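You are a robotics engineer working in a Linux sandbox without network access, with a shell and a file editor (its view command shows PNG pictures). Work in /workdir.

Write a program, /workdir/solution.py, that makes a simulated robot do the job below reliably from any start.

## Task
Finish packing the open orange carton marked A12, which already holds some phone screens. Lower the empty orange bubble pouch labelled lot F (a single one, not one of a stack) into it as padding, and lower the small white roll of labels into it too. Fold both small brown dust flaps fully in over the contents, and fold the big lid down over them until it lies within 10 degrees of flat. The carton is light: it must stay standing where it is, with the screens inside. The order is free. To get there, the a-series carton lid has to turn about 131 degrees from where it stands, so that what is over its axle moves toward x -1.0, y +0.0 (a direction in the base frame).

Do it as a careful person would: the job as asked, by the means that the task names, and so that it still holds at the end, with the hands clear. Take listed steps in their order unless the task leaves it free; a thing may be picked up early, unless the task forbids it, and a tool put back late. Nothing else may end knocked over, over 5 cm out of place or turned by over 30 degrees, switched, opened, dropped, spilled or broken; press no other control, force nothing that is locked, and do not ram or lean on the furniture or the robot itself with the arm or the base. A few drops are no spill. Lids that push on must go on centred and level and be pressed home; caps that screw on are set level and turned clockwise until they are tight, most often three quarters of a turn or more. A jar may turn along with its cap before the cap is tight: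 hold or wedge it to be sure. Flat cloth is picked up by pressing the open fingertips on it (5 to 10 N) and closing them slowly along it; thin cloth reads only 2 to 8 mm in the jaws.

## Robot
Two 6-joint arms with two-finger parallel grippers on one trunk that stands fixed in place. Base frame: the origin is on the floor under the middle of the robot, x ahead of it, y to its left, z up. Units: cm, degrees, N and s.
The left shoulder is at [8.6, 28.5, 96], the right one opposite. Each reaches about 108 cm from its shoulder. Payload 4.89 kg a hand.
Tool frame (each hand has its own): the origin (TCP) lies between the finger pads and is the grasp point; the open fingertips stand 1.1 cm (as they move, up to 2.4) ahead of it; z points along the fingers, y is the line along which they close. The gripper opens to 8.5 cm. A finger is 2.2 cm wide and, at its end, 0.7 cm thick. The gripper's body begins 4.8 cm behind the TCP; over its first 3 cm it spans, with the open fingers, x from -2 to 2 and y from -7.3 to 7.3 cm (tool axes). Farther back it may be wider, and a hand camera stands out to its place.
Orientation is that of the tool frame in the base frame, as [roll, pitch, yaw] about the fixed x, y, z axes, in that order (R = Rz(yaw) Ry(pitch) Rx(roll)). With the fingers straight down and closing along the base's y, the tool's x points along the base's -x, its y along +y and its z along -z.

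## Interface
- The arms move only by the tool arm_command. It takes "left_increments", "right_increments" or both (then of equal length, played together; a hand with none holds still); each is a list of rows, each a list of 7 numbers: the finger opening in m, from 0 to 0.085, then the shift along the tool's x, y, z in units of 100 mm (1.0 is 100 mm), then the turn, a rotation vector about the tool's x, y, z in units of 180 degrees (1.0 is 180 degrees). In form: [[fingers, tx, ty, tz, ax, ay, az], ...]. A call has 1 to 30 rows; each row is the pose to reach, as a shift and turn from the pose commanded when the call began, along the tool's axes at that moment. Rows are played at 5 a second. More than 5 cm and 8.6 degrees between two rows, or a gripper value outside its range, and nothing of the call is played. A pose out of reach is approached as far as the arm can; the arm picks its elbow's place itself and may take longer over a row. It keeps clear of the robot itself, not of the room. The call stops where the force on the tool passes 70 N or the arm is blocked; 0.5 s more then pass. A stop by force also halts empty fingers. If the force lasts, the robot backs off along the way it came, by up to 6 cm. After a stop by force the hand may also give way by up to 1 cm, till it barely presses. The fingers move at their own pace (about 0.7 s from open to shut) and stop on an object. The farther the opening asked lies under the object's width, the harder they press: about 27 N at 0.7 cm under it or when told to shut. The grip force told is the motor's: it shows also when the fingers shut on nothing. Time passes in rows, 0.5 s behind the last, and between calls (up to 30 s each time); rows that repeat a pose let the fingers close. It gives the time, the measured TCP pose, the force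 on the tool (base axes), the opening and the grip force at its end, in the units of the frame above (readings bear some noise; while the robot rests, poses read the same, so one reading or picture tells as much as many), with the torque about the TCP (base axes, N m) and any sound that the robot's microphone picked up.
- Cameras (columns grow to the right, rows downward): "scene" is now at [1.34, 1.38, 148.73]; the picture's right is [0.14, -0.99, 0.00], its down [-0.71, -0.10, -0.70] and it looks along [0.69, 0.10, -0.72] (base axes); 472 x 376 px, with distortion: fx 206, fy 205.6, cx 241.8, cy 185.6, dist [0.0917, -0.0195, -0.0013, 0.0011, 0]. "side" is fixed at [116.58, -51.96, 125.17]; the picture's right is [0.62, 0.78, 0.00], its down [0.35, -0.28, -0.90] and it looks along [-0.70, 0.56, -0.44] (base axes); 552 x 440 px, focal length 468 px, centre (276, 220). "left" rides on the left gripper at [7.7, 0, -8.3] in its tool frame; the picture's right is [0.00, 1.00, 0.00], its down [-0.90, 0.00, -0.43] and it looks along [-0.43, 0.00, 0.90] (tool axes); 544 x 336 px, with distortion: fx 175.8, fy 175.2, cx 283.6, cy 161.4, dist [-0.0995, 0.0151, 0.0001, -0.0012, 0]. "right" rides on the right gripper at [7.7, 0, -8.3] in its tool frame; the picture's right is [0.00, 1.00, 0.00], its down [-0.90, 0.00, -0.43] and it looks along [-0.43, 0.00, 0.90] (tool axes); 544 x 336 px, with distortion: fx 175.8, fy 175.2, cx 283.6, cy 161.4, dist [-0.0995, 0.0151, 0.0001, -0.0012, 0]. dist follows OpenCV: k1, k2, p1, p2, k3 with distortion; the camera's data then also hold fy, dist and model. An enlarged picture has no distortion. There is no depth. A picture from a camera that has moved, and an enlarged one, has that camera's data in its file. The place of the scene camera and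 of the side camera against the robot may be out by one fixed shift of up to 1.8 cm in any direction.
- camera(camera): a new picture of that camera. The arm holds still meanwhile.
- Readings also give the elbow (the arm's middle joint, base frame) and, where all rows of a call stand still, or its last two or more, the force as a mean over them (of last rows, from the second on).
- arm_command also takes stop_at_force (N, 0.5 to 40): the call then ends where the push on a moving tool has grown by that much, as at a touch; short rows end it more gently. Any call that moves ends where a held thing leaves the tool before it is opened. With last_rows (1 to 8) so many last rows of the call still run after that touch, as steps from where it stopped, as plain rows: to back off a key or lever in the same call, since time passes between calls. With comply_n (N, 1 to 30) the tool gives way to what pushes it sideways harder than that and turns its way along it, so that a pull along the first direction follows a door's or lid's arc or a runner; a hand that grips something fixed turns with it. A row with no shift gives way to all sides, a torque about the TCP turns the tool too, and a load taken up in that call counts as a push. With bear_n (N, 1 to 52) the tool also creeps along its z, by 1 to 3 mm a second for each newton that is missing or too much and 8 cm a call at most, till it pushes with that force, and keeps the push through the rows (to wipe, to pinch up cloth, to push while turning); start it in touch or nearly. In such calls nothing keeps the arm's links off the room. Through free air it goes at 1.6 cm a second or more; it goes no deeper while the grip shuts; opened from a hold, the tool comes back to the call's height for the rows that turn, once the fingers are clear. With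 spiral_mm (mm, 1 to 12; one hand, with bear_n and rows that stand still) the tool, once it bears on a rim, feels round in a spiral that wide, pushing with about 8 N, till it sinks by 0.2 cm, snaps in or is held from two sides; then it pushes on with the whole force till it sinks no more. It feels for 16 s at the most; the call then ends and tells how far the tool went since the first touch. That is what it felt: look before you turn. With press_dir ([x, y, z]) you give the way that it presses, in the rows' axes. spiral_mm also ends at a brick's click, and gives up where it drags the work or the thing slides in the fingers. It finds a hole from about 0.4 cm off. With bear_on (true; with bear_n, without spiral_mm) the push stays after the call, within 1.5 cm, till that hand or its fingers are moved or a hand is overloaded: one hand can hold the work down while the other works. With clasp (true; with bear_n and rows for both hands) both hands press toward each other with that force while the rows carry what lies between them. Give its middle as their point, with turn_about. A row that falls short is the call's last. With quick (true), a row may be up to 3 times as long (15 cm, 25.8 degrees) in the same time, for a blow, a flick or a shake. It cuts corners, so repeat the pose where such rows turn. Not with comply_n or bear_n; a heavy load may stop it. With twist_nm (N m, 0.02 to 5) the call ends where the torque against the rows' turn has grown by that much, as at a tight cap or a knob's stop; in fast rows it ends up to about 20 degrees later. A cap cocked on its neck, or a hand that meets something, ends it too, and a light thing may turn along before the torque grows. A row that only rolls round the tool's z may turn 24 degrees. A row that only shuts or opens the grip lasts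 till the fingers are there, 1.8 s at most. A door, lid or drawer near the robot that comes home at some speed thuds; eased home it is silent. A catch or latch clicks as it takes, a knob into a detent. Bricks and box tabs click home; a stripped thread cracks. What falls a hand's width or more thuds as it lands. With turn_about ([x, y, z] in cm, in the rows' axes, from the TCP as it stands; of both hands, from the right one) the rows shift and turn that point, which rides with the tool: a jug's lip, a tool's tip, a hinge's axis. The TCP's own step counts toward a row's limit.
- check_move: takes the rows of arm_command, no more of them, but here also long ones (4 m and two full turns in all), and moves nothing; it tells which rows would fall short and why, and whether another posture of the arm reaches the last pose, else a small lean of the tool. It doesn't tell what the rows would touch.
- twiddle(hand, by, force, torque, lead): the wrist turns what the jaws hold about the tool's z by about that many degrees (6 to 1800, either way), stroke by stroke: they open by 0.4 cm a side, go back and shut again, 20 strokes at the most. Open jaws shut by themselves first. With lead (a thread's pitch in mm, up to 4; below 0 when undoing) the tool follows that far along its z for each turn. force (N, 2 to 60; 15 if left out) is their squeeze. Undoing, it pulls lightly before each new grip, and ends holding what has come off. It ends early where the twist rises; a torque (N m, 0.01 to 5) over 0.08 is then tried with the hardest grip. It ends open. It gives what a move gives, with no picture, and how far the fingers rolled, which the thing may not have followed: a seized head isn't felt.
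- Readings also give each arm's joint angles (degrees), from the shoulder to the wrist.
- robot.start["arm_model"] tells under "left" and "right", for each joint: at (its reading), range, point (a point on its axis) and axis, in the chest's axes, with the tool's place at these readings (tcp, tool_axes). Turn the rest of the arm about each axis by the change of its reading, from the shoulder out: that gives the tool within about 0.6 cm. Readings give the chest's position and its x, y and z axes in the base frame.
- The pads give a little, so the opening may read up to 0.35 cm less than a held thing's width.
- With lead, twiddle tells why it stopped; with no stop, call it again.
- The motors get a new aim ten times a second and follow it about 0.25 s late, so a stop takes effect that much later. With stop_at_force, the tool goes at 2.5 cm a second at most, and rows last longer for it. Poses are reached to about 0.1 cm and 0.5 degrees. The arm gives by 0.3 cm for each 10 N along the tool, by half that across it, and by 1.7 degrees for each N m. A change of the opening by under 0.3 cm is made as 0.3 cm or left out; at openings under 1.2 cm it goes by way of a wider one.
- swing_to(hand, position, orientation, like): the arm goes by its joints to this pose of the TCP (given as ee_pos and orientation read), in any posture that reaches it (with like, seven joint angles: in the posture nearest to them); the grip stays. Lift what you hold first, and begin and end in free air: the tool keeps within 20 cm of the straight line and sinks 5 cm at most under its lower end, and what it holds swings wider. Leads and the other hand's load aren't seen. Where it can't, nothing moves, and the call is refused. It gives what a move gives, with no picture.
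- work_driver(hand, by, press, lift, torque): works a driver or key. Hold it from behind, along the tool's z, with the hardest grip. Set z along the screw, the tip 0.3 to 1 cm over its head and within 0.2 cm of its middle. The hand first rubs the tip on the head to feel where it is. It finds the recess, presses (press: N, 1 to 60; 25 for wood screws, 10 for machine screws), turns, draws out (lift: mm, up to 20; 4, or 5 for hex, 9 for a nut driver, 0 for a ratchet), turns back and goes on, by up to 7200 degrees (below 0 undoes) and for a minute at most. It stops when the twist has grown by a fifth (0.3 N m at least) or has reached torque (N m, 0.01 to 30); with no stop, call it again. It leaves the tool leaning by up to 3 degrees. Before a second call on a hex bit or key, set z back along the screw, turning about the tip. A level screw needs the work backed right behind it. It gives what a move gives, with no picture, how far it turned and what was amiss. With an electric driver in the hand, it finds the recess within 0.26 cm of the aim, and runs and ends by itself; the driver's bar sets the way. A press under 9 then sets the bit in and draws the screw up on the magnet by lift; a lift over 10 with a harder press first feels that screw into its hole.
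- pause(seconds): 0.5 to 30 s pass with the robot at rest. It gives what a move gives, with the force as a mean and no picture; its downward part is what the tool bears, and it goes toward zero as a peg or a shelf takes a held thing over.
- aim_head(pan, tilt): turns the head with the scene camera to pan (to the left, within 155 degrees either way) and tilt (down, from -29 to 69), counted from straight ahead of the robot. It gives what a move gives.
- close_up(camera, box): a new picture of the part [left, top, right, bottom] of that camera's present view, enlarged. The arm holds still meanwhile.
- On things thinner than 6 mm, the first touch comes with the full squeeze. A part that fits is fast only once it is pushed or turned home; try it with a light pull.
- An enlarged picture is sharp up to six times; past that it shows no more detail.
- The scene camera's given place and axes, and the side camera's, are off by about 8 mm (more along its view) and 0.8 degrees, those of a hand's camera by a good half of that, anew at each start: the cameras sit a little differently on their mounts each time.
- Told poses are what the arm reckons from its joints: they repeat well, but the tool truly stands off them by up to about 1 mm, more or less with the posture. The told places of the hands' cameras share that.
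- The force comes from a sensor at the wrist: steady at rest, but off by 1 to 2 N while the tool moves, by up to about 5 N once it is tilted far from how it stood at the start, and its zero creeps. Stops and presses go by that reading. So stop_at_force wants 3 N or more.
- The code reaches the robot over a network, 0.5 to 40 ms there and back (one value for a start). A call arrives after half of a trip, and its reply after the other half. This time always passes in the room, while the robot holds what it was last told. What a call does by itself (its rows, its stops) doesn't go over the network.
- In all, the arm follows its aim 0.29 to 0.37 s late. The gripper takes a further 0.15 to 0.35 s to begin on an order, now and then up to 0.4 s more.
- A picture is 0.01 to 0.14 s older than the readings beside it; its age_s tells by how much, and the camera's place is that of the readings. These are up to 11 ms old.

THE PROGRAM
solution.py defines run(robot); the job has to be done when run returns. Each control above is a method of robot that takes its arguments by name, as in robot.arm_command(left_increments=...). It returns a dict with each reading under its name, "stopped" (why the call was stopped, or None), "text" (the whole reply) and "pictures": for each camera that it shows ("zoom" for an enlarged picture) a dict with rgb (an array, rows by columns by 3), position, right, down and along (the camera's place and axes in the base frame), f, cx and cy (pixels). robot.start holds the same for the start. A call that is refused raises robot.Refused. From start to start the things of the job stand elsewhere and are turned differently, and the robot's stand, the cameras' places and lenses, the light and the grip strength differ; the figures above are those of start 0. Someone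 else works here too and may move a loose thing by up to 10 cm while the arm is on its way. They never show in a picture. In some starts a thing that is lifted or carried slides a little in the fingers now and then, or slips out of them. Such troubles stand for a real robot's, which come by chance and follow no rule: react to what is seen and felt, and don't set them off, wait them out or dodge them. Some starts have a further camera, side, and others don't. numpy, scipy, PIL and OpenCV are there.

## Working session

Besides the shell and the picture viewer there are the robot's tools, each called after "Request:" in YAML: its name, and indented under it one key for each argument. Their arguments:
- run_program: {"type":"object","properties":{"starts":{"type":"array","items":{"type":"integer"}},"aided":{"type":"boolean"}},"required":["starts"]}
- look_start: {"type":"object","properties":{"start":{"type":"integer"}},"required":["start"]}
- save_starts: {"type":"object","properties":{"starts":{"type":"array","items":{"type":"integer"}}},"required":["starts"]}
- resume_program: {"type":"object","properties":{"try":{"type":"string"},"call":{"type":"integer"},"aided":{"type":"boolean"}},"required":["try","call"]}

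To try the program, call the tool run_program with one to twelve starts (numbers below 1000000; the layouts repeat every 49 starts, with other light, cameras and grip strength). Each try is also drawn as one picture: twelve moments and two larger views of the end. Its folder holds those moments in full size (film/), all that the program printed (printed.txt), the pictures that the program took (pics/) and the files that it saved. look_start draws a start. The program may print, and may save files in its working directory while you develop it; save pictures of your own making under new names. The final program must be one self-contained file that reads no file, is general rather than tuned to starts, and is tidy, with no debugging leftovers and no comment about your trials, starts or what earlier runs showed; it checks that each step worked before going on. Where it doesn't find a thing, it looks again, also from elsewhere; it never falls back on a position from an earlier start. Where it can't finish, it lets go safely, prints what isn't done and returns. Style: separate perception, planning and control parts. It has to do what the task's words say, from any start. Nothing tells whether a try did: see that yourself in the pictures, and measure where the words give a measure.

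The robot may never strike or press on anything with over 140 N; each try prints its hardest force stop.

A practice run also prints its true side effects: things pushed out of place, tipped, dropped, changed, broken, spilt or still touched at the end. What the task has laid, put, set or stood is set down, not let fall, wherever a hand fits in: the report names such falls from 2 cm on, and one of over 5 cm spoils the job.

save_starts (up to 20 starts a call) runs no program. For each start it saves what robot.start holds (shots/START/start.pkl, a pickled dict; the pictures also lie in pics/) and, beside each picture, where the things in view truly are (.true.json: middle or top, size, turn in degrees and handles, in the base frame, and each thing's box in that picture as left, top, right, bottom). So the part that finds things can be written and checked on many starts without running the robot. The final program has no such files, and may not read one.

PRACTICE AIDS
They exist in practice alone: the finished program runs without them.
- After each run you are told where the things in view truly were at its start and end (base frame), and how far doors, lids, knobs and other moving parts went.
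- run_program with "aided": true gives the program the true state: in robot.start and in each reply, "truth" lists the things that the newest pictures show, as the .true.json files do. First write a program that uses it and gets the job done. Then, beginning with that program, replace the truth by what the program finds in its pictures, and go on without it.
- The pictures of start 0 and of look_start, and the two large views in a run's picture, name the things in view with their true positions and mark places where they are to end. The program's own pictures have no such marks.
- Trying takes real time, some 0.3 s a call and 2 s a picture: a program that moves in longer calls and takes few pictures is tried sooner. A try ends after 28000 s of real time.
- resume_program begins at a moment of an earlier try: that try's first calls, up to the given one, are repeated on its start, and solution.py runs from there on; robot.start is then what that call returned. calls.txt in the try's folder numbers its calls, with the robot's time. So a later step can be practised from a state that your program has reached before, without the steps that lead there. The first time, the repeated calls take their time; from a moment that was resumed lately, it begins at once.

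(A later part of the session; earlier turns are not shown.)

View /workdir/v/a.png

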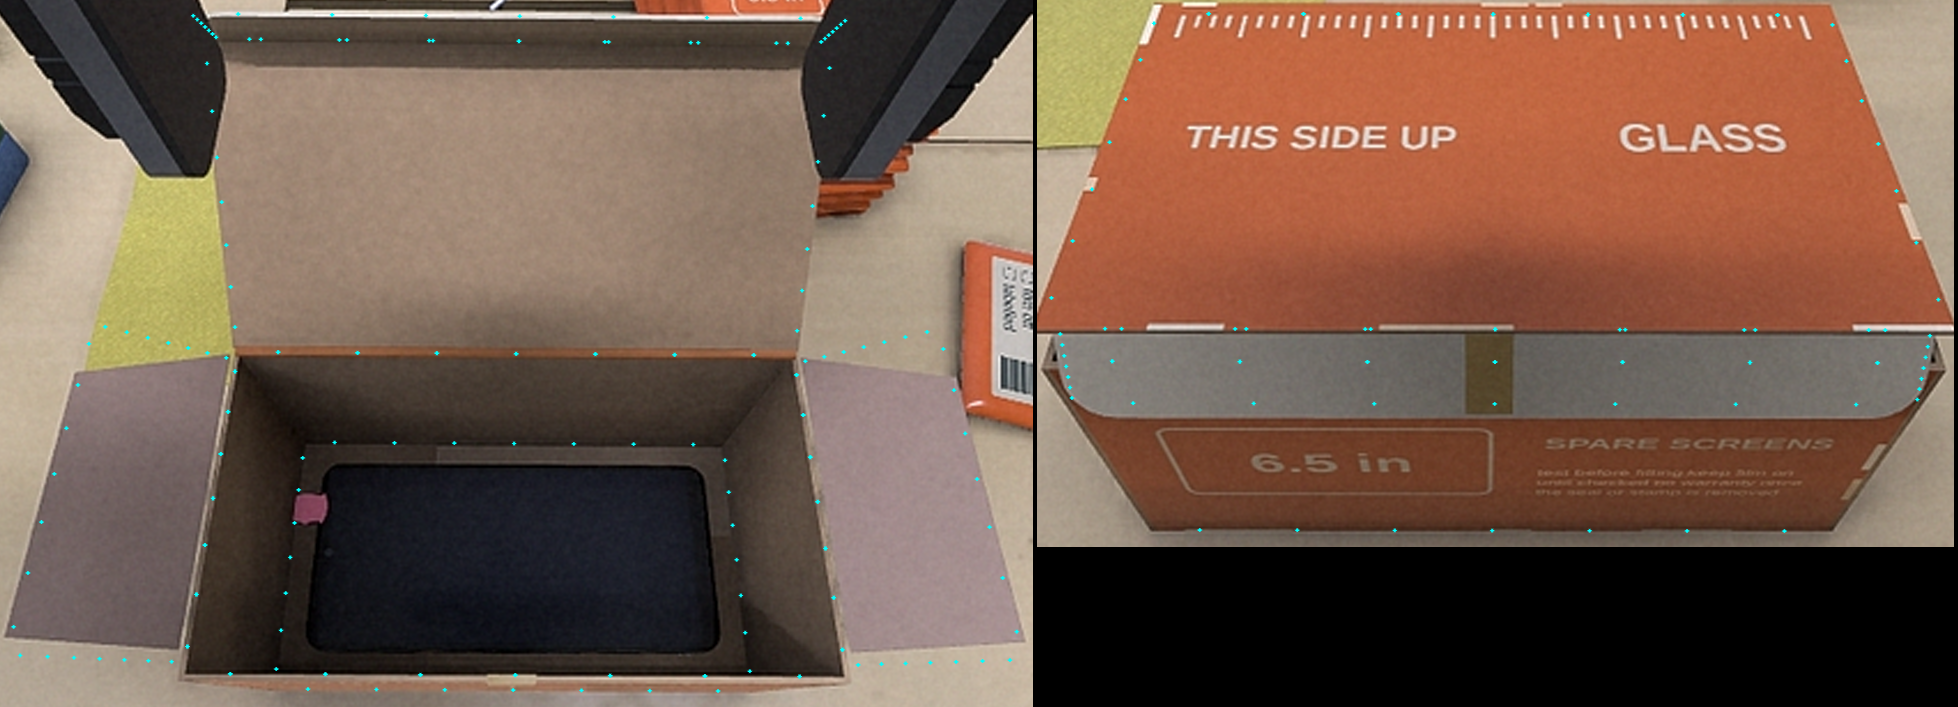

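```bash
cd /workdir; ls; wc -l src/*.py dev/*.py; cat src/10_model.py
```

```text
dev
pics
runs
shots
solution.py
src
start0
v
   322 src/10_model.py
   310 src/20_perception.py
   452 src/30_planning.py
    85 src/40_control.py
   250 src/50_job.py
    16 dev/aided.py
    30 dev/base.py
    16 dev/chair.py
    20 dev/col.py
    12 dev/d44.py
    12 dev/d44b.py
    10 dev/d44c.py
    21 dev/data.py
    22 dev/e1.py
    20 dev/e2.py
    23 dev/e3.py
    22 dev/e4.py
    16 dev/e5.py
    14 dev/e6.py
    34 dev/e7.py
    20 dev/e8.py
    30 dev/feas.py
     8 dev/feas2.py
    13 dev/fing.py
    10 dev/fing2.py
     8 dev/fing3.py
    29 dev/fshape.py
    21 dev/gt.py
    70 dev/lib0.py
    69 dev/log.py
     8 dev/m.py
     7 dev/mkcal.py
    13 dev/mont.py
    25 dev/neck.py
    41 dev/neck2.py
    30 dev/neck3.py
     9 dev/ov.py
     8 dev/ov2.py
    11 dev/ov3.py
    10 dev/ov4.py
    15 dev/ovg.py
    10 dev/show.py
    15 dev/summ.py
     9 dev/t_bench.py
    13 dev/t_near.py
    17 dev/why.py
     5 dev/x.py
  2231 total
"""Pack the open carton: lay the pouch and the label roll in it, fold both dust flaps, shut the lid.

Parts, in this order: models (what the things and the robot look like), perception (pictures to
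places), planning (places to hand paths), control (hand paths to robot calls) and the job itself.
Units are cm, degrees and N, in the robot's base frame.
"""
import heapq
import itertools
from dataclasses import dataclass, field, replace
from typing import NamedTuple

import cv2
import numpy as np
from scipy.optimize import least_squares
from scipy.spatial.transform import Rotation

# ======================================================================================
# Models
# ======================================================================================

X, Y, Z = np.eye(3)

BENCH_Z = 75.0

CARTON_WIDTH, CARTON_LENGTH, CARTON_HEIGHT = 10.2, 19.1, 10.3
RIM_Z = BENCH_Z + CARTON_HEIGHT
SCREENS_Z = BENCH_Z + 1.5
CARD = 0.2
LID_LENGTH, TUCK_LENGTH, TUCK_ANGLE = 9.85, 2.0, 18.0
FLAP_LENGTH, FLAP_WIDTH = 4.45, 9.4

ROLL, POUCH = "roll", "pouch"
POUCH_WIDTH, POUCH_LENGTH, POUCH_HEIGHT = 9.4, 18.2, 0.8
ROLL_RADIUS, ROLL_HEIGHT, CORE_RADIUS = 4.0, 3.6, 1.2

# The workplace's fixtures, from the point of the bench under the lamp's clamp: the lamp's
# gooseneck, its head and clamp as balls, and the top of the chair's back.
LAMP_NECK = np.array([[0.0, 0.0, 2.4], [0.4, 0.0, 5.0], [1.5, 1.0, 12.0], [3.9, 5.3, 20.0],
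                      [7.1, 12.7, 29.0], [11.8, 22.5, 38.0], [16.0, 26.7, 45.0],
                      [18.4, 26.9, 51.0], [19.4, 25.8, 54.3], [19.7, 22.3, 55.0]])
LAMP_NECK_RADIUS = 0.7
LAMP_BALLS = np.array([[22.0, 17.5, 53.3, 6.0], [1.5, 0.0, 0.0, 5.5]])
CHAIR_BACK = np.array([[-6.8, 64.3, 6.5], [-23.8, 46.3, 6.5]])
CHAIR_BACK_RADIUS = 3.8

OPEN = 8.5
PAD_HALF_WIDTH = 1.1
CAMERA_AT = np.array([7.7, 0.0, -8.3])


class Pose(NamedTuple):
    """The place of a tool: the TCP, and the tool's axes as columns."""
    p: np.ndarray
    R: np.ndarray

    def moved(self, shift):
        return Pose(self.p + shift, self.R)


class Plate(NamedTuple):
    """A rectangle of card; its axes are rows: along its two sides, then its outer normal."""
    middle: np.ndarray
    axes: np.ndarray
    half: np.ndarray

    def local(self, points):
        return (points - self.middle) @ self.axes.T

    def distance(self, points):
        beyond = np.abs(self.local(points)) - self.half
        return np.linalg.norm(np.maximum(beyond, 0), axis=-1) + np.minimum(beyond.max(-1), 0)

    def point(self, a, b):
        """The point at a and b, which run from -1 to 1 over the two sides."""
        return (self.middle + np.multiply.outer(a, self.half[0] * self.axes[0])
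                + np.multiply.outer(b, self.half[1] * self.axes[1]))


def unit(v):
    return v / np.linalg.norm(v, axis=-1, keepdims=True)


def wrap(degrees):
    return (degrees + 180) % 360 - 180


def heading(yaw):
    return np.array([np.cos(np.radians(yaw)), np.sin(np.radians(yaw)), 0.0])


def bearing(v):
    return np.degrees(np.arctan2(v[..., 1], v[..., 0]))


def turn(axis, degrees):
    return Rotation.from_rotvec(np.multiply.outer(np.radians(degrees), axis)).as_matrix()


def angle_between(A, B):
    return np.degrees(np.arccos(np.clip((np.sum(A * B) - 1) / 2, -1, 1)))


def hand_axes(yaw, tilt=0.0, side=0.0):
    """Fingers down with the camera looking toward yaw, then leant over the camera and sideways."""
    return turn(Z, yaw) @ np.diag([-1.0, 1.0, -1.0]) @ turn(Y, -tilt) @ turn(X, side)


def fingertip_reach(opening):
    """How far the fingertips stand ahead of the TCP; they swing back as they open."""
    return np.sqrt(5.7 ** 2 - (opening / 2 - 0.6) ** 2) - 3.3


def chain(points, spacing):
    """Evenly spaced points along a polyline."""
    run = np.r_[0, np.cumsum(np.linalg.norm(np.diff(points, axis=0), axis=1))]
    at = np.linspace(0, run[-1], int(np.ceil(run[-1] / spacing)) + 1)
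    return np.stack([np.interp(at, run, column) for column in np.transpose(points)], axis=1)


def rectangle(middle, yaw, length, width):
    return np.array([middle + a * length / 2 * heading(yaw) + b * width / 2 * heading(yaw + 90)
                     for a, b in ((1, 1), (-1, 1), (-1, -1), (1, -1))])


def hinged_plate(hinge, outward, angle, length, width):
    """A panel on a level crease: shut it points against outward, at 90 degrees it stands up."""
    c, s = np.cos(np.radians(angle)), np.sin(np.radians(angle))
    radial, normal = s * Z - c * outward, c * Z + s * outward
    return Plate(hinge + radial * length / 2, np.array([radial, np.cross(Z, outward), normal]),
                 np.array([length, width, CARD / 2]) / 2)


@dataclass(frozen=True)
class Carton:
    """The carton; yaw points to the wall that bears the lid. Panels: two dust flaps, the lid."""
    middle: np.ndarray
    yaw: float
    angles: tuple = (140.0, 140.0, 135.0)

    LID = 2

    def with_angle(self, panel, angle):
        return replace(self, angles=self.angles[:panel] + (angle,) + self.angles[panel + 1:])

    def panel(self, index):
        if index == self.LID:
            outward = heading(self.yaw)
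            hinge = self.middle + outward * CARTON_WIDTH / 2 + Z * (CARTON_HEIGHT + CARD)
            return hinged_plate(hinge, outward, self.angles[index], LID_LENGTH, CARTON_LENGTH - CARD)
        outward = heading(self.yaw + (-90, 90)[index])
        hinge = self.middle + outward * (CARTON_LENGTH - CARD / 2) / 2 + Z * CARTON_HEIGHT
        return hinged_plate(hinge, outward, self.angles[index], FLAP_LENGTH, FLAP_WIDTH)

    def tuck(self):
        return hinged_plate(self.panel(self.LID).point(1, 0), heading(self.yaw),
                            self.angles[self.LID] - 90 + TUCK_ANGLE, TUCK_LENGTH, CARTON_LENGTH - 1)

    def walls(self):
        walls = []
        for quarter, (depth, width) in enumerate([(CARTON_WIDTH, CARTON_LENGTH),
                                                  (CARTON_LENGTH, CARTON_WIDTH)] * 2):
            outward = heading(self.yaw + 90 * quarter)
            foot = self.middle + outward * (depth - CARD / 2) / 2
            walls.append(hinged_plate(foot, outward, 90, CARTON_HEIGHT, width))
        return walls

    def plates(self):
        return [self.panel(index) for index in range(3)] + [self.tuck()] + self.walls()

    def footprint(self):
        return rectangle(self.middle, self.yaw + 90, CARTON_LENGTH, CARTON_WIDTH)


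@dataclass(frozen=True)
class Item:
    """A loose thing on the bench: the point under its middle and the bearing of its length."""
    middle: np.ndarray
    yaw: float = 0.0


def footprint(thing, item):
    """Points along the outline of the roll or the pouch."""
    if thing == ROLL:
        return np.array([item.middle + ROLL_RADIUS * heading(yaw) for yaw in range(0, 360, 20)])
    corners = rectangle(item.middle, item.yaw, POUCH_LENGTH, POUCH_WIDTH)
    return np.vstack([chain(np.array([a, b]), 2.0)[:-1] for a, b in zip(corners, np.roll(corners, -1, axis=0))])


def fixture_balls(lamp):
    """The lamp and the chair's back as balls (x, y, z, radius)."""
    rods = (chain(LAMP_NECK, 1.5), LAMP_NECK_RADIUS), (chain(CHAIR_BACK, 3.0), CHAIR_BACK_RADIUS)
    balls = np.vstack([np.c_[rod, np.full(len(rod), radius)] for rod, radius in rods] + [LAMP_BALLS])
    return np.c_[balls[:, :3] @ turn(Z, lamp.yaw).T + lamp.middle, balls[:, 3]]


def roll_balls(base):
    radius = ROLL_HEIGHT / 2
    return np.array([[*(base + Z * radius + (ROLL_RADIUS + 0.3 - radius) * heading(yaw)), radius]
                     for yaw in range(0, 360, 45)])


def hanging_pouch_balls(base, yaw):
    """A pouch pinched over base, as it will hang; yaw points across it."""
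    return np.array([[*(base + across * heading(yaw) + side * out * heading(yaw + 90) + Z * up), 1.5]
                     for across in (-3.3, 0, 3.3) for side in (-1, 1)
                     for out, up in ((0, 2.5), (2.5, -0.5), (4.5, -2.8))])


def finger_balls(opening):
    """Both fingers as balls in the tool frame."""
    tip, half = fingertip_reach(opening), opening / 2
    pads = [[x, s * (half + 0.35), tip - 0.4, 0.4] for s in (-1, 1) for x in (-0.7, 0, 0.7)]
    backs = [[x, s * (half + 0.7), tip - back, 0.65] for s in (-1, 1) for x in (-0.45, 0.45)
             for back in np.arange(1.1, 3.8, 0.5)]
    return np.array(pads + backs)


def body_balls(opening):
    """The gripper's links, housing and cameras as balls in the tool frame."""
    knuckle = np.array([0, opening / 2 + 2.6, fingertip_reach(opening) - 5.2])
    crank = np.array([0, 5.7 + opening / 11, -6.5 - opening / 3.6])
    link = chain(np.array([knuckle + [0, -1.7, 0.6], knuckle, crank]), 1.3)
    balls = [[x, s * y, z, 0.8] for _, y, z in link for s in (-1, 1) for x in (-0.6, 0.6)]
    balls += [[0, y, z, 2.0] for y, z in ((0, -5.0), (-1, -6.8), (1, -6.8), (-2.2, -8.6), (2.2, -8.6))]
    balls += [[x, y, -11.6, 1.2] for x, y, _ in 2.7 * np.array([heading(a) for a in range(0, 360, 45)])]
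    balls += [[8.3, 0, -10.1, 2.1], [5.5, 0, -11.7, 1.0], [-4.3, 0, -9.7, 2.0], [-4.3, 0, -11.4, 2.0]]
    return np.array(balls + [[0, 0, -14.5, 3.9]])


GRIPPER_HULL = np.array([[0, 0, -5.0, 8.5], [5.0, 0, -10.5, 6.0], [0, 0, -12.0, 6.5]])


class Arm:
    """Closed-form kinematics of one arm in its elbow-up posture."""

    def __init__(self, name, start):
        model = start["arm_model"][name]
        points = np.array(model["point"]) + start["chest position"]
        across = np.array(model["axis"][1])

        def length_in_plane(v):
            return np.linalg.norm(v - (v @ across) * across)

        self.name = name
        self.base = points[0]
        self.upper = length_in_plane(points[3] - points[1])
        self.fore = length_in_plane(points[4] - points[3])
        self.offset = (points[5] - points[0]) @ across
        self.wrist = np.linalg.norm(points[6] - points[5] - (points[6] - points[5]) @ np.array(
            model["axis"][6]) * np.array(model["axis"][6]))
        self.tool = abs((np.array(model["tcp"]) - model["point"][5]) @ np.array(model["axis"][6]))
        self.twist_limit = model["range"][6][1]

    def azimuth(self, centre):
        """The bearing of the arm's plane when its wrist's centre is there."""
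        span = centre - self.base
        ratio = self.offset / np.linalg.norm(span[..., :2], axis=-1)
        return bearing(span) - np.degrees(np.arcsin(np.clip(ratio, -1, 1)))

    def links(self, P, R):
        """For n poses: the links as balls (n, m, 4), and how far (cm) each is from any limit."""
        pointing = R[:, :, 2]
        centre = P - self.tool * pointing
        azimuth = np.radians(self.azimuth(centre))
        ahead = np.stack([np.cos(azimuth), np.sin(azimuth), 0 * azimuth], axis=1)
        across = np.cross(Z, ahead)
        axle = np.cross(pointing, across)
        bend = np.linalg.norm(axle, axis=1)
        axle = axle / np.maximum(bend, 1e-6)[:, None]
        second = centre - self.wrist * axle
        first = second - self.offset * across
        span = np.linalg.norm(first - self.base, axis=1)
        cosine = (self.upper ** 2 + span ** 2 - self.fore ** 2) / (2 * self.upper * span)
        rise = np.arcsin((first - self.base)[:, 2] / span) + np.arccos(np.clip(cosine, -1, 1))
        elbow = self.base + self.upper * (ahead * np.cos(rise)[:, None] + Z * np.sin(rise)[:, None])
        twist = np.degrees(np.arccos(np.clip(np.sum(-R[:, :, 0] * axle, axis=1), -1, 1)))
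        slack = np.min([self.upper + self.fore - span, (span - 20) / 2,
                        (self.twist_limit - twist) / 4, (bend - 0.4) * 20], axis=0)
        inward = np.sign(self.offset) * across
        rods = [(self.base + 13.5 * inward, elbow + 13.5 * inward, 6.0, 7), (elbow, first, 4.4, 13),
                (first - 1.5 * inward, second, 4.2, 6), (second - 2 * axle, centre, 4.2, 5),
                (centre - 2 * pointing, centre + 7 * pointing, 4.1, 4)]
        balls = [np.c_[a + (b - a) * t, np.full(len(P), radius)]
                 for a, b, radius, count in rods for t in np.linspace(0, 1, count)]
        return np.stack(balls, axis=1), slack

    def lean_and_yaw(self, pose):
        """An orientation as a lean from upright and a yaw, counted the way the wrist can turn."""
        pointing = pose.R[:, 2]
        axis = np.cross(-Z, pointing)
        lean = axis / max(np.linalg.norm(axis), 1e-9) * np.arccos(np.clip(-pointing[2], -1, 1))
        yaw = bearing(-(Rotation.from_rotvec(-lean).as_matrix() @ pose.R)[:, 0])
        azimuth = self.azimuth(pose.p - self.tool * pointing)
        return lean, azimuth + wrap(yaw - azimuth)

    def between(self, a, b, step=2.0, step_angle=5.0):
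        """Evenly spaced poses after a, up to b."""
        (lean_a, yaw_a), (lean_b, yaw_b) = self.lean_and_yaw(a), self.lean_and_yaw(b)
        angle = np.hypot(np.degrees(np.linalg.norm(lean_b - lean_a)), yaw_b - yaw_a)
        count = max(1, int(np.ceil(max(np.linalg.norm(b.p - a.p) / step, angle / step_angle))))
        t = np.arange(1, count + 1) / count
        leans = Rotation.from_rotvec(lean_a + np.outer(t, lean_b - lean_a)).as_matrix()
        axes = leans @ turn(Z, yaw_a + t * (yaw_b - yaw_a)) @ hand_axes(0)
        return [Pose(a.p + share * (b.p - a.p), R) for share, R in zip(t, axes)]

    def along(self, poses, step=2.0, step_angle=5.0):
        """The given poses with evenly spaced ones between them."""
        path = [poses[0]]
        for a, b in zip(poses, poses[1:]):
            path += self.between(a, b, step, step_angle)
        return path


@dataclass
class World:
    """What is known: each arm's tool pose, the fixtures as balls, the things, points of the bench."""
    hands: dict
    fixtures: np.ndarray = field(default_factory=lambda: np.zeros((0, 4)))
    carton: Carton = None
    roll: Item = None
    pouch: Item = None
    bench: list = field(default_factory=list)
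```

```bash
cd /workdir; cat src/00*.py; cat src/20_perception.py
```

```text
# ======================================================================================
# Perception
# ======================================================================================

WORK_AREA = np.array([[x, y, BENCH_Z] for x in (54, 104) for y in (-46, 38)])
LAMP_AREA = np.array([[x, y, BENCH_Z] for x in (46, 72) for y in (-66, -36)])
# The outline of the open fingers' pads as the hand's camera sees it, in the tool frame.
PAD_OUTLINE = np.array([[-0.97, 4.26, -2.2], [-0.97, 4.26, 1.11], [0.97, 4.26, 1.11], [0.97, 5.06, 1.11],
                        [0.97, 5.06, 0.55]])


def ramp(value, low, high):
    return np.clip((value - low) / (high - low), 0, 1)


class View:
    """A picture with its camera's data; shift corrects the camera's place, and hand (balls) hides
    part of it. Its maps tell for each pixel, from 0 to 1, how well a word fits."""

    def __init__(self, picture, shift=0.0, hand=()):
        self.position = np.array(picture["position"]) + shift
        self.axes = np.array([picture["right"], picture["down"], picture["along"]])
        self.focal = np.array([picture["f"], picture.get("fy", picture["f"])])
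        self.centre = np.array([picture["cx"], picture["cy"]])
        self.dist = np.array(picture.get("dist", np.zeros(5)))
        self.size = np.array(picture["rgb"].shape[1::-1])
        rgb = cv2.GaussianBlur(np.float32(picture["rgb"]), (0, 0), 0.7)
        self.colour = cv2.cvtColor(rgb / 255, cv2.COLOR_RGB2Lab) * np.float32([1, 1.5, 1.5])
        red, green, blue = np.moveaxis(rgb + 1, -1, 0)
        self.orange = ramp(green / red, 0.78, 0.62) * ramp(blue / green, 1.0, 0.85) * ramp(red, 35, 60)
        self.white = ramp(blue / red, 0.88, 1.0) * ramp(green / red, 0.88, 0.96) * ramp(green, 70, 120)
        self.dark = ramp(red, 125, 85) * (1 - self.orange)
        self.free = np.ones(red.shape, np.float32)
        for ball in hand:
            depth = (ball[:3] - self.position) @ self.axes[2]
            if depth > 2.5:
                cv2.circle(self.free, self.project(ball[:3]).astype(int).tolist(),
                           int(self.focal[0] * ball[3] / depth) + 2, 0, -1)

    def project(self, points):
        """Pixel columns and rows; what lies behind or far beside the camera falls outside."""
        local = (points - self.position) @ self.axes.T
        flat = local[..., :2] / np.maximum(local[..., 2:], 1e-3)
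        flat = flat / np.maximum(1, np.linalg.norm(flat, axis=-1, keepdims=True) / 6)
        x, y = flat[..., 0], flat[..., 1]
        k1, k2, p1, p2, k3 = self.dist
        r = x * x + y * y
        radial = 1 + r * (k1 + r * (k2 + r * k3))
        bent = np.stack([x * radial + 2 * p1 * x * y + p2 * (r + 2 * x * x),
                         y * radial + 2 * p2 * x * y + p1 * (r + 2 * y * y)], axis=-1)
        return self.centre + self.focal * bent

    def box_around(self, points):
        pixels = self.project(points)
        low, high = np.clip([pixels.min(axis=0), pixels.max(axis=0)], 0, self.size).astype(int)
        return [*low.tolist(), *high.tolist()] if np.all(high - low > 16) else None

    def at(self, image, points):
        """The values of a map where the points show."""
        pixels = np.float32(self.project(points).reshape(-1, 2))
        rows = np.resize(pixels, (-(-len(pixels) // 1024), 1024, 2))
        values = cv2.remap(image, rows, None, cv2.INTER_LINEAR, borderMode=cv2.BORDER_REPLICATE)
        return values.reshape(-1, *image.shape[2:])[:len(pixels)].reshape(points.shape[:-1] + image.shape[2:])

    def sees(self, points, plates=()):
        """Which points show, hidden neither by the hand nor by one of the plates."""
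        pixels = self.project(points)
        seen = np.all((pixels > 1) & (pixels < self.size - 2), axis=-1) & (self.at(self.free, points) > 0.5)
        for plate in plates:
            eye, far = plate.local(self.position), plate.local(points)
            behind = far[..., 2] * np.sign(eye[2]) < -0.25
            crossing = eye + (far - eye) * (eye[2] / np.where(behind, eye[2] - far[..., 2], 1))[..., None]
            seen &= ~(behind & np.all(np.abs(crossing[..., :2]) < plate.half[:2] + 0.1, axis=-1))
        return seen

    def across(self, points, tangents):
        """The directions that cross lines in the picture."""
        return unit(np.cross(tangents, points - self.position))

    def contrast(self, points, tangents, step):
        """From 0 to 1, how much more the colour changes across the lines than along them."""
        across = self.across(points, tangents)
        along = unit(np.cross(across, points - self.position))
        changes = [np.linalg.norm(self.at(self.colour, points + step * way) - self.at(self.colour, points - step * way),
                                  axis=-1) for way in (across, along)]
        return ramp(changes[0] - 1.5 * changes[1], 0, 6)


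def grid_over(area, step):
    (x0, y0, z), (x1, y1, _) = np.min(area, axis=0), np.max(area, axis=0)
    return np.array([[x, y, z] for x in np.arange(x0, x1 + 0.01, step) for y in np.arange(y0, y1 + 0.01, step)])


def square_around(middle, half):
    return rectangle(middle, 0, 2 * half, 2 * half)


def marks(segments, count):
    """Points along segments, clear of their ends, and their directions."""
    starts, ends = np.transpose(segments, (1, 0, 2))
    shares = (np.arange(count)[:, None, None] + 0.5) / count
    return (starts + shares * (ends - starts)).reshape(-1, 3), np.tile(unit(ends - starts), (count, 1))


def sides_of(corners):
    return list(zip(corners, np.roll(corners, -1, axis=0)))


def ring(radius, count=24):
    return radius * np.array([heading(yaw) for yaw in np.arange(count) * 360 / count])


def share(values, seen, enough=0.5):
    """The mean of the values that are seen; it shrinks where not enough of them are."""
    return (values * seen).sum(axis=-1) / np.maximum(seen.sum(axis=-1), enough * seen.shape[-1])


def nearest_edges(view, image, points, tangents, reach):
    """Looks across lines for edges of the image: where they are, the way across, and their steps."""
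    across = view.across(points, tangents)
    offsets = np.arange(-reach - 0.3, reach + 0.31, 0.05)
    lines = points[:, None] + offsets[:, None] * across[:, None]
    profiles = np.mean([view.at(image, lines + along * tangents[:, None]) for along in (-0.15, 0, 0.15)], axis=0)
    steps = (profiles[:, 4:] - profiles[:, :-4]).reshape(len(points), len(offsets) - 4, -1)
    steps, offsets = np.linalg.norm(steps, axis=-1), offsets[2:-2]
    peaks = np.argmax(steps * np.exp(-0.5 * (offsets / reach) ** 2), axis=1)
    near = steps ** 4 * (np.abs(offsets - offsets[peaks, None]) < 0.16) + 1e-12
    return points + (near @ offsets / near.sum(axis=1))[:, None] * across, across, steps[np.arange(len(peaks)), peaks]


def fit_edges(view, image, model, guess, spread, reaches, plates=(), strong=8.0):
    """Adjusts a model's numbers until its lines lie on edges of the image.

    model gives points and directions; spread tells how far each number may be from its guess.
    Each of reaches is a round that looks so far for the edges; a step of strong counts fully.
    """
    numbers = guess = np.array(guess, float)
    for reach in reaches:
        points, tangents = model(numbers)
        found, across, steps = nearest_edges(view, image, points, tangents, reach)
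        weights = view.sees(points, plates) * np.minimum(steps / strong, 1)

        def residuals(trial):
            misses = np.sum((model(trial)[0] - found) * across, axis=1) / (0.25 * reach)
            return np.r_[weights * np.sign(misses) * np.sqrt(np.log1p(misses ** 2)), (trial - guess) / spread]

        numbers = least_squares(residuals, numbers, x_scale=spread, max_nfev=12).x
    return numbers


class MountCheck:
    """Finds how far a hand's camera sits from its told place, by the dark outline of the open fingers.

    They stand still in its pictures while the background changes.
    """

    def __init__(self):
        self.pictures = []
        self.error = np.zeros(3)

    def add(self, picture, pose):
        self.pictures.append(np.float32(picture["rgb"]))
        view = View({**picture, "rgb": np.mean(self.pictures, axis=0)})
        light = np.ascontiguousarray(view.colour[..., 0])
        sides = [PAD_OUTLINE, (PAD_OUTLINE * [1, -1, 1])[::-1]]
        points, tangents = marks([pair for side in sides for pair in zip(side, side[1:])], 8)
        points, tangents = pose.p + points @ pose.R.T, tangents @ pose.R.T
        outward = 0.1 * view.across(points, tangents)
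        shifts = np.array(list(itertools.product(np.arange(-1.4, 1.41, 0.1), repeat=3)))
        trials = points - shifts[:, None] @ pose.R.T
        outside, inside = (np.minimum(view.at(light, trials + side * outward), 50) for side in (1, -1))
        scores = np.mean(outside - inside, axis=1)
        self.error = fit_edges(view, light, lambda shift: (points - pose.R @ shift, tangents),
                               shifts[np.argmax(scores)], 0.5, (0.15, 0.1))


def find_lamp(view):
    """Slides the gooseneck's shape over the bench until it lies on a thin line of the picture."""
    neck = chain(LAMP_NECK[1:], 1.0)
    middles, best = grid_over(LAMP_AREA, 0.4), None
    for yaw in (0, -4, 4, -8, 8):
        points = middles[:, None] + neck @ turn(Z, yaw).T
        across = 1.1 * view.across(points, np.gradient(points, axis=1))
        on, one, other = (view.at(view.colour, points + side * across) for side in (0, 1, -1))
        lines = np.minimum(np.linalg.norm(on - one, axis=-1), np.linalg.norm(on - other, axis=-1))
        scores = share(ramp(lines, 3, 20), view.sees(points)) - 0.01 * abs(yaw)
        if best is None or scores.max() > best[0]:
            best = scores.max(), Item(middles[np.argmax(scores)], yaw)
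    SCORE[0] = best[0]
    return best[1] if best[0] > 0.3 else None


def find_roll(view, area, plates=()):
    """The white disc with its brown core, standing on the level of area."""
    def likeness(middles):
        def mean(image, radius):
            points = middles[:, None] + Z * ROLL_HEIGHT + ring(radius)
            return share(view.at(image, points), view.sees(points, plates))

        face = np.minimum(mean(view.white, 1.8), mean(view.white, 3.4))
        return face * mean(1 - view.white, 0.7) * (0.4 + 0.6 * mean(1 - view.white, 4.7))

    def circles(place):
        points = np.vstack([ring(ROLL_RADIUS, 48), ring(CORE_RADIUS)])
        return np.r_[place, area[0][2] + ROLL_HEIGHT] + points, unit(np.cross(Z, points))

    middles = grid_over(area, 0.5)
    middles = middles[view.at(view.white, middles[:, None] + Z * ROLL_HEIGHT + ring(2.6, 8)).mean(axis=1) > 0.3]
    if not len(middles):
        return None
    place = fit_edges(view, view.colour, circles, middles[np.argmax(likeness(middles)), :2], 1.0, (0.4, 0.2), plates)
    middle = np.r_[place, area[0][2]]
    SCORE[0] = likeness(middle[None])[0]
    return Item(middle) if likeness(middle[None])[0] > 0.4 else None


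def find_pouch(view, area, plates=()):
    """The orange rectangle of a single pouch with nothing dark on it; a stack's top shows larger."""
    def likeness(middles, yaw, length=POUCH_LENGTH):
        def mean(image, grown):
            outline, _ = marks(sides_of(rectangle(Z * 0.6, yaw, length + 2 * grown, POUCH_WIDTH + 2 * grown)), 8)
            points = middles[:, None] + outline
            return share(view.at(image, points), view.sees(points, plates), 0.85)

        return mean(view.orange, -0.45) * mean(1 - view.orange, 0.7) ** 2 * mean(1 - view.dark, -2.5) ** 0.5

    def outline(numbers):
        points, tangents = marks(sides_of(rectangle(np.r_[numbers[:2], BENCH_Z], *numbers[2:])), 14)
        side_shows = np.sum(np.cross(tangents, Z) * (view.position - points), axis=1) > 0
        return points + np.outer(np.where(side_shows, POUCH_NEAR, POUCH_FAR), Z), tangents

    middles = grid_over(area, 0.8)
    around = middles[:, None] + Z * POUCH_HEIGHT + ring(3.5, 12)
    middles = middles[(view.at(view.orange, around) * view.sees(around, plates)).mean(axis=1) > 0.25]
    if not len(middles):
        return None
    yaws = range(0, 180, 6)
    scores = np.array([likeness(middles, yaw) for yaw in yaws])
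    row, column = np.unravel_index(np.argmax(scores), scores.shape)
    guess = [*middles[column, :2], yaws[row], POUCH_LENGTH, POUCH_WIDTH]
    x, y, yaw, length, width = fit_edges(view, view.orange, outline, guess, [1, 1, 6, 0.5, 0.3],
                                         (1.0, 0.5, 0.25), plates, strong=0.3)
    middle = np.array([x, y, BENCH_Z])
    SCORE[0] = likeness(middle[None], yaw, length)[0], length, width
    return Item(middle, yaw) if likeness(middle[None], yaw, length)[0] > 0.5 else None


POUCH_NEAR, POUCH_FAR = 0.15, 0.5
SCORE = [0]


def panel_edges(carton, index):
    corners = carton.panel(index).point(np.array([-1, 1, 1, -1]), np.array([-1, -1, 1, 1]))
    return sides_of(corners)[:3]


def carton_edges(carton):
    """Points and directions along the rim (counted twice), the foot and the panels."""
    rim = sides_of(rectangle(carton.middle + Z * CARTON_HEIGHT, carton.yaw, CARTON_WIDTH - CARD, CARTON_LENGTH - CARD))
    panels = [edge for index in range(3) for edge in panel_edges(carton, index)]
    return marks(rim + rim + sides_of(carton.footprint()) + panels, 7)


def carton_likeness(view, carton, middles, step):
    """How well the carton's edges show if it stands at each of middles."""
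    points, tangents = carton_edges(carton)
    seen = view.sees(points, carton.plates())
    trials = points[seen] + (middles - carton.middle)[:, None]
    return (view.contrast(trials, tangents[seen], step) - 0.35).sum(axis=1) / len(points)


def panel_angle(view, carton, index):
    """The angle at which a panel's edges show best."""
    def likeness(angle):
        turned = carton.with_angle(index, angle)
        points, tangents = marks(panel_edges(turned, index), 12)
        seen = view.sees(points, turned.plates())
        return share(view.contrast(points, tangents, 0.15), seen)

    return max(np.arange(-6.0, 170.0, 2.0), key=likeness)


def fit_carton(view, guess):
    def built(numbers):
        return Carton(np.r_[numbers[:2], BENCH_Z], numbers[2], tuple(numbers[3:]))

    return built(fit_edges(view, view.colour, lambda numbers: carton_edges(built(numbers)),
                           [*guess.middle[:2], guess.yaw, *guess.angles], [1, 1, 5, 10, 10, 10],
                           (0.8, 0.4, 0.2), guess.plates()))


def find_carton(view, guess=None):
    """Searches around guess, or else wherever the picture shows a dark opening over the bench."""
    if guess is None:
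        middles = grid_over(WORK_AREA, 0.8)
        inside, outside = (view.at(view.dark, middles[:, None] + Z * CARTON_HEIGHT + ring(radius)).mean(axis=1)
                           for radius in (3.5, 12))
        middles = middles[np.argsort(outside - inside)[:150]]
        trials = [Carton(middles[0], yaw) for yaw in range(-180, 180, 5)]
    else:
        middles = grid_over(square_around(guess.middle, 3), 0.5)
        trials = [replace(guess, yaw=guess.yaw + twist) for twist in (0, -4, 4)]
    scores = np.array([carton_likeness(view, trial, middles, 0.5) for trial in trials])
    fits = [fit_carton(view, replace(trials[row], middle=middles[np.argmax(scores[row])]))
            for row in np.argsort(-scores.max(axis=1))[:1 if guess else 4]]
    scores = [carton_likeness(view, fit, fit.middle[None], 0.2)[0] for fit in fits]
    SCORE[0] = np.array(scores)
    return fits[np.argmax(scores)] if max(scores) > 0.1 else Nonecat: 'src/00*.py': No such file or directory
```

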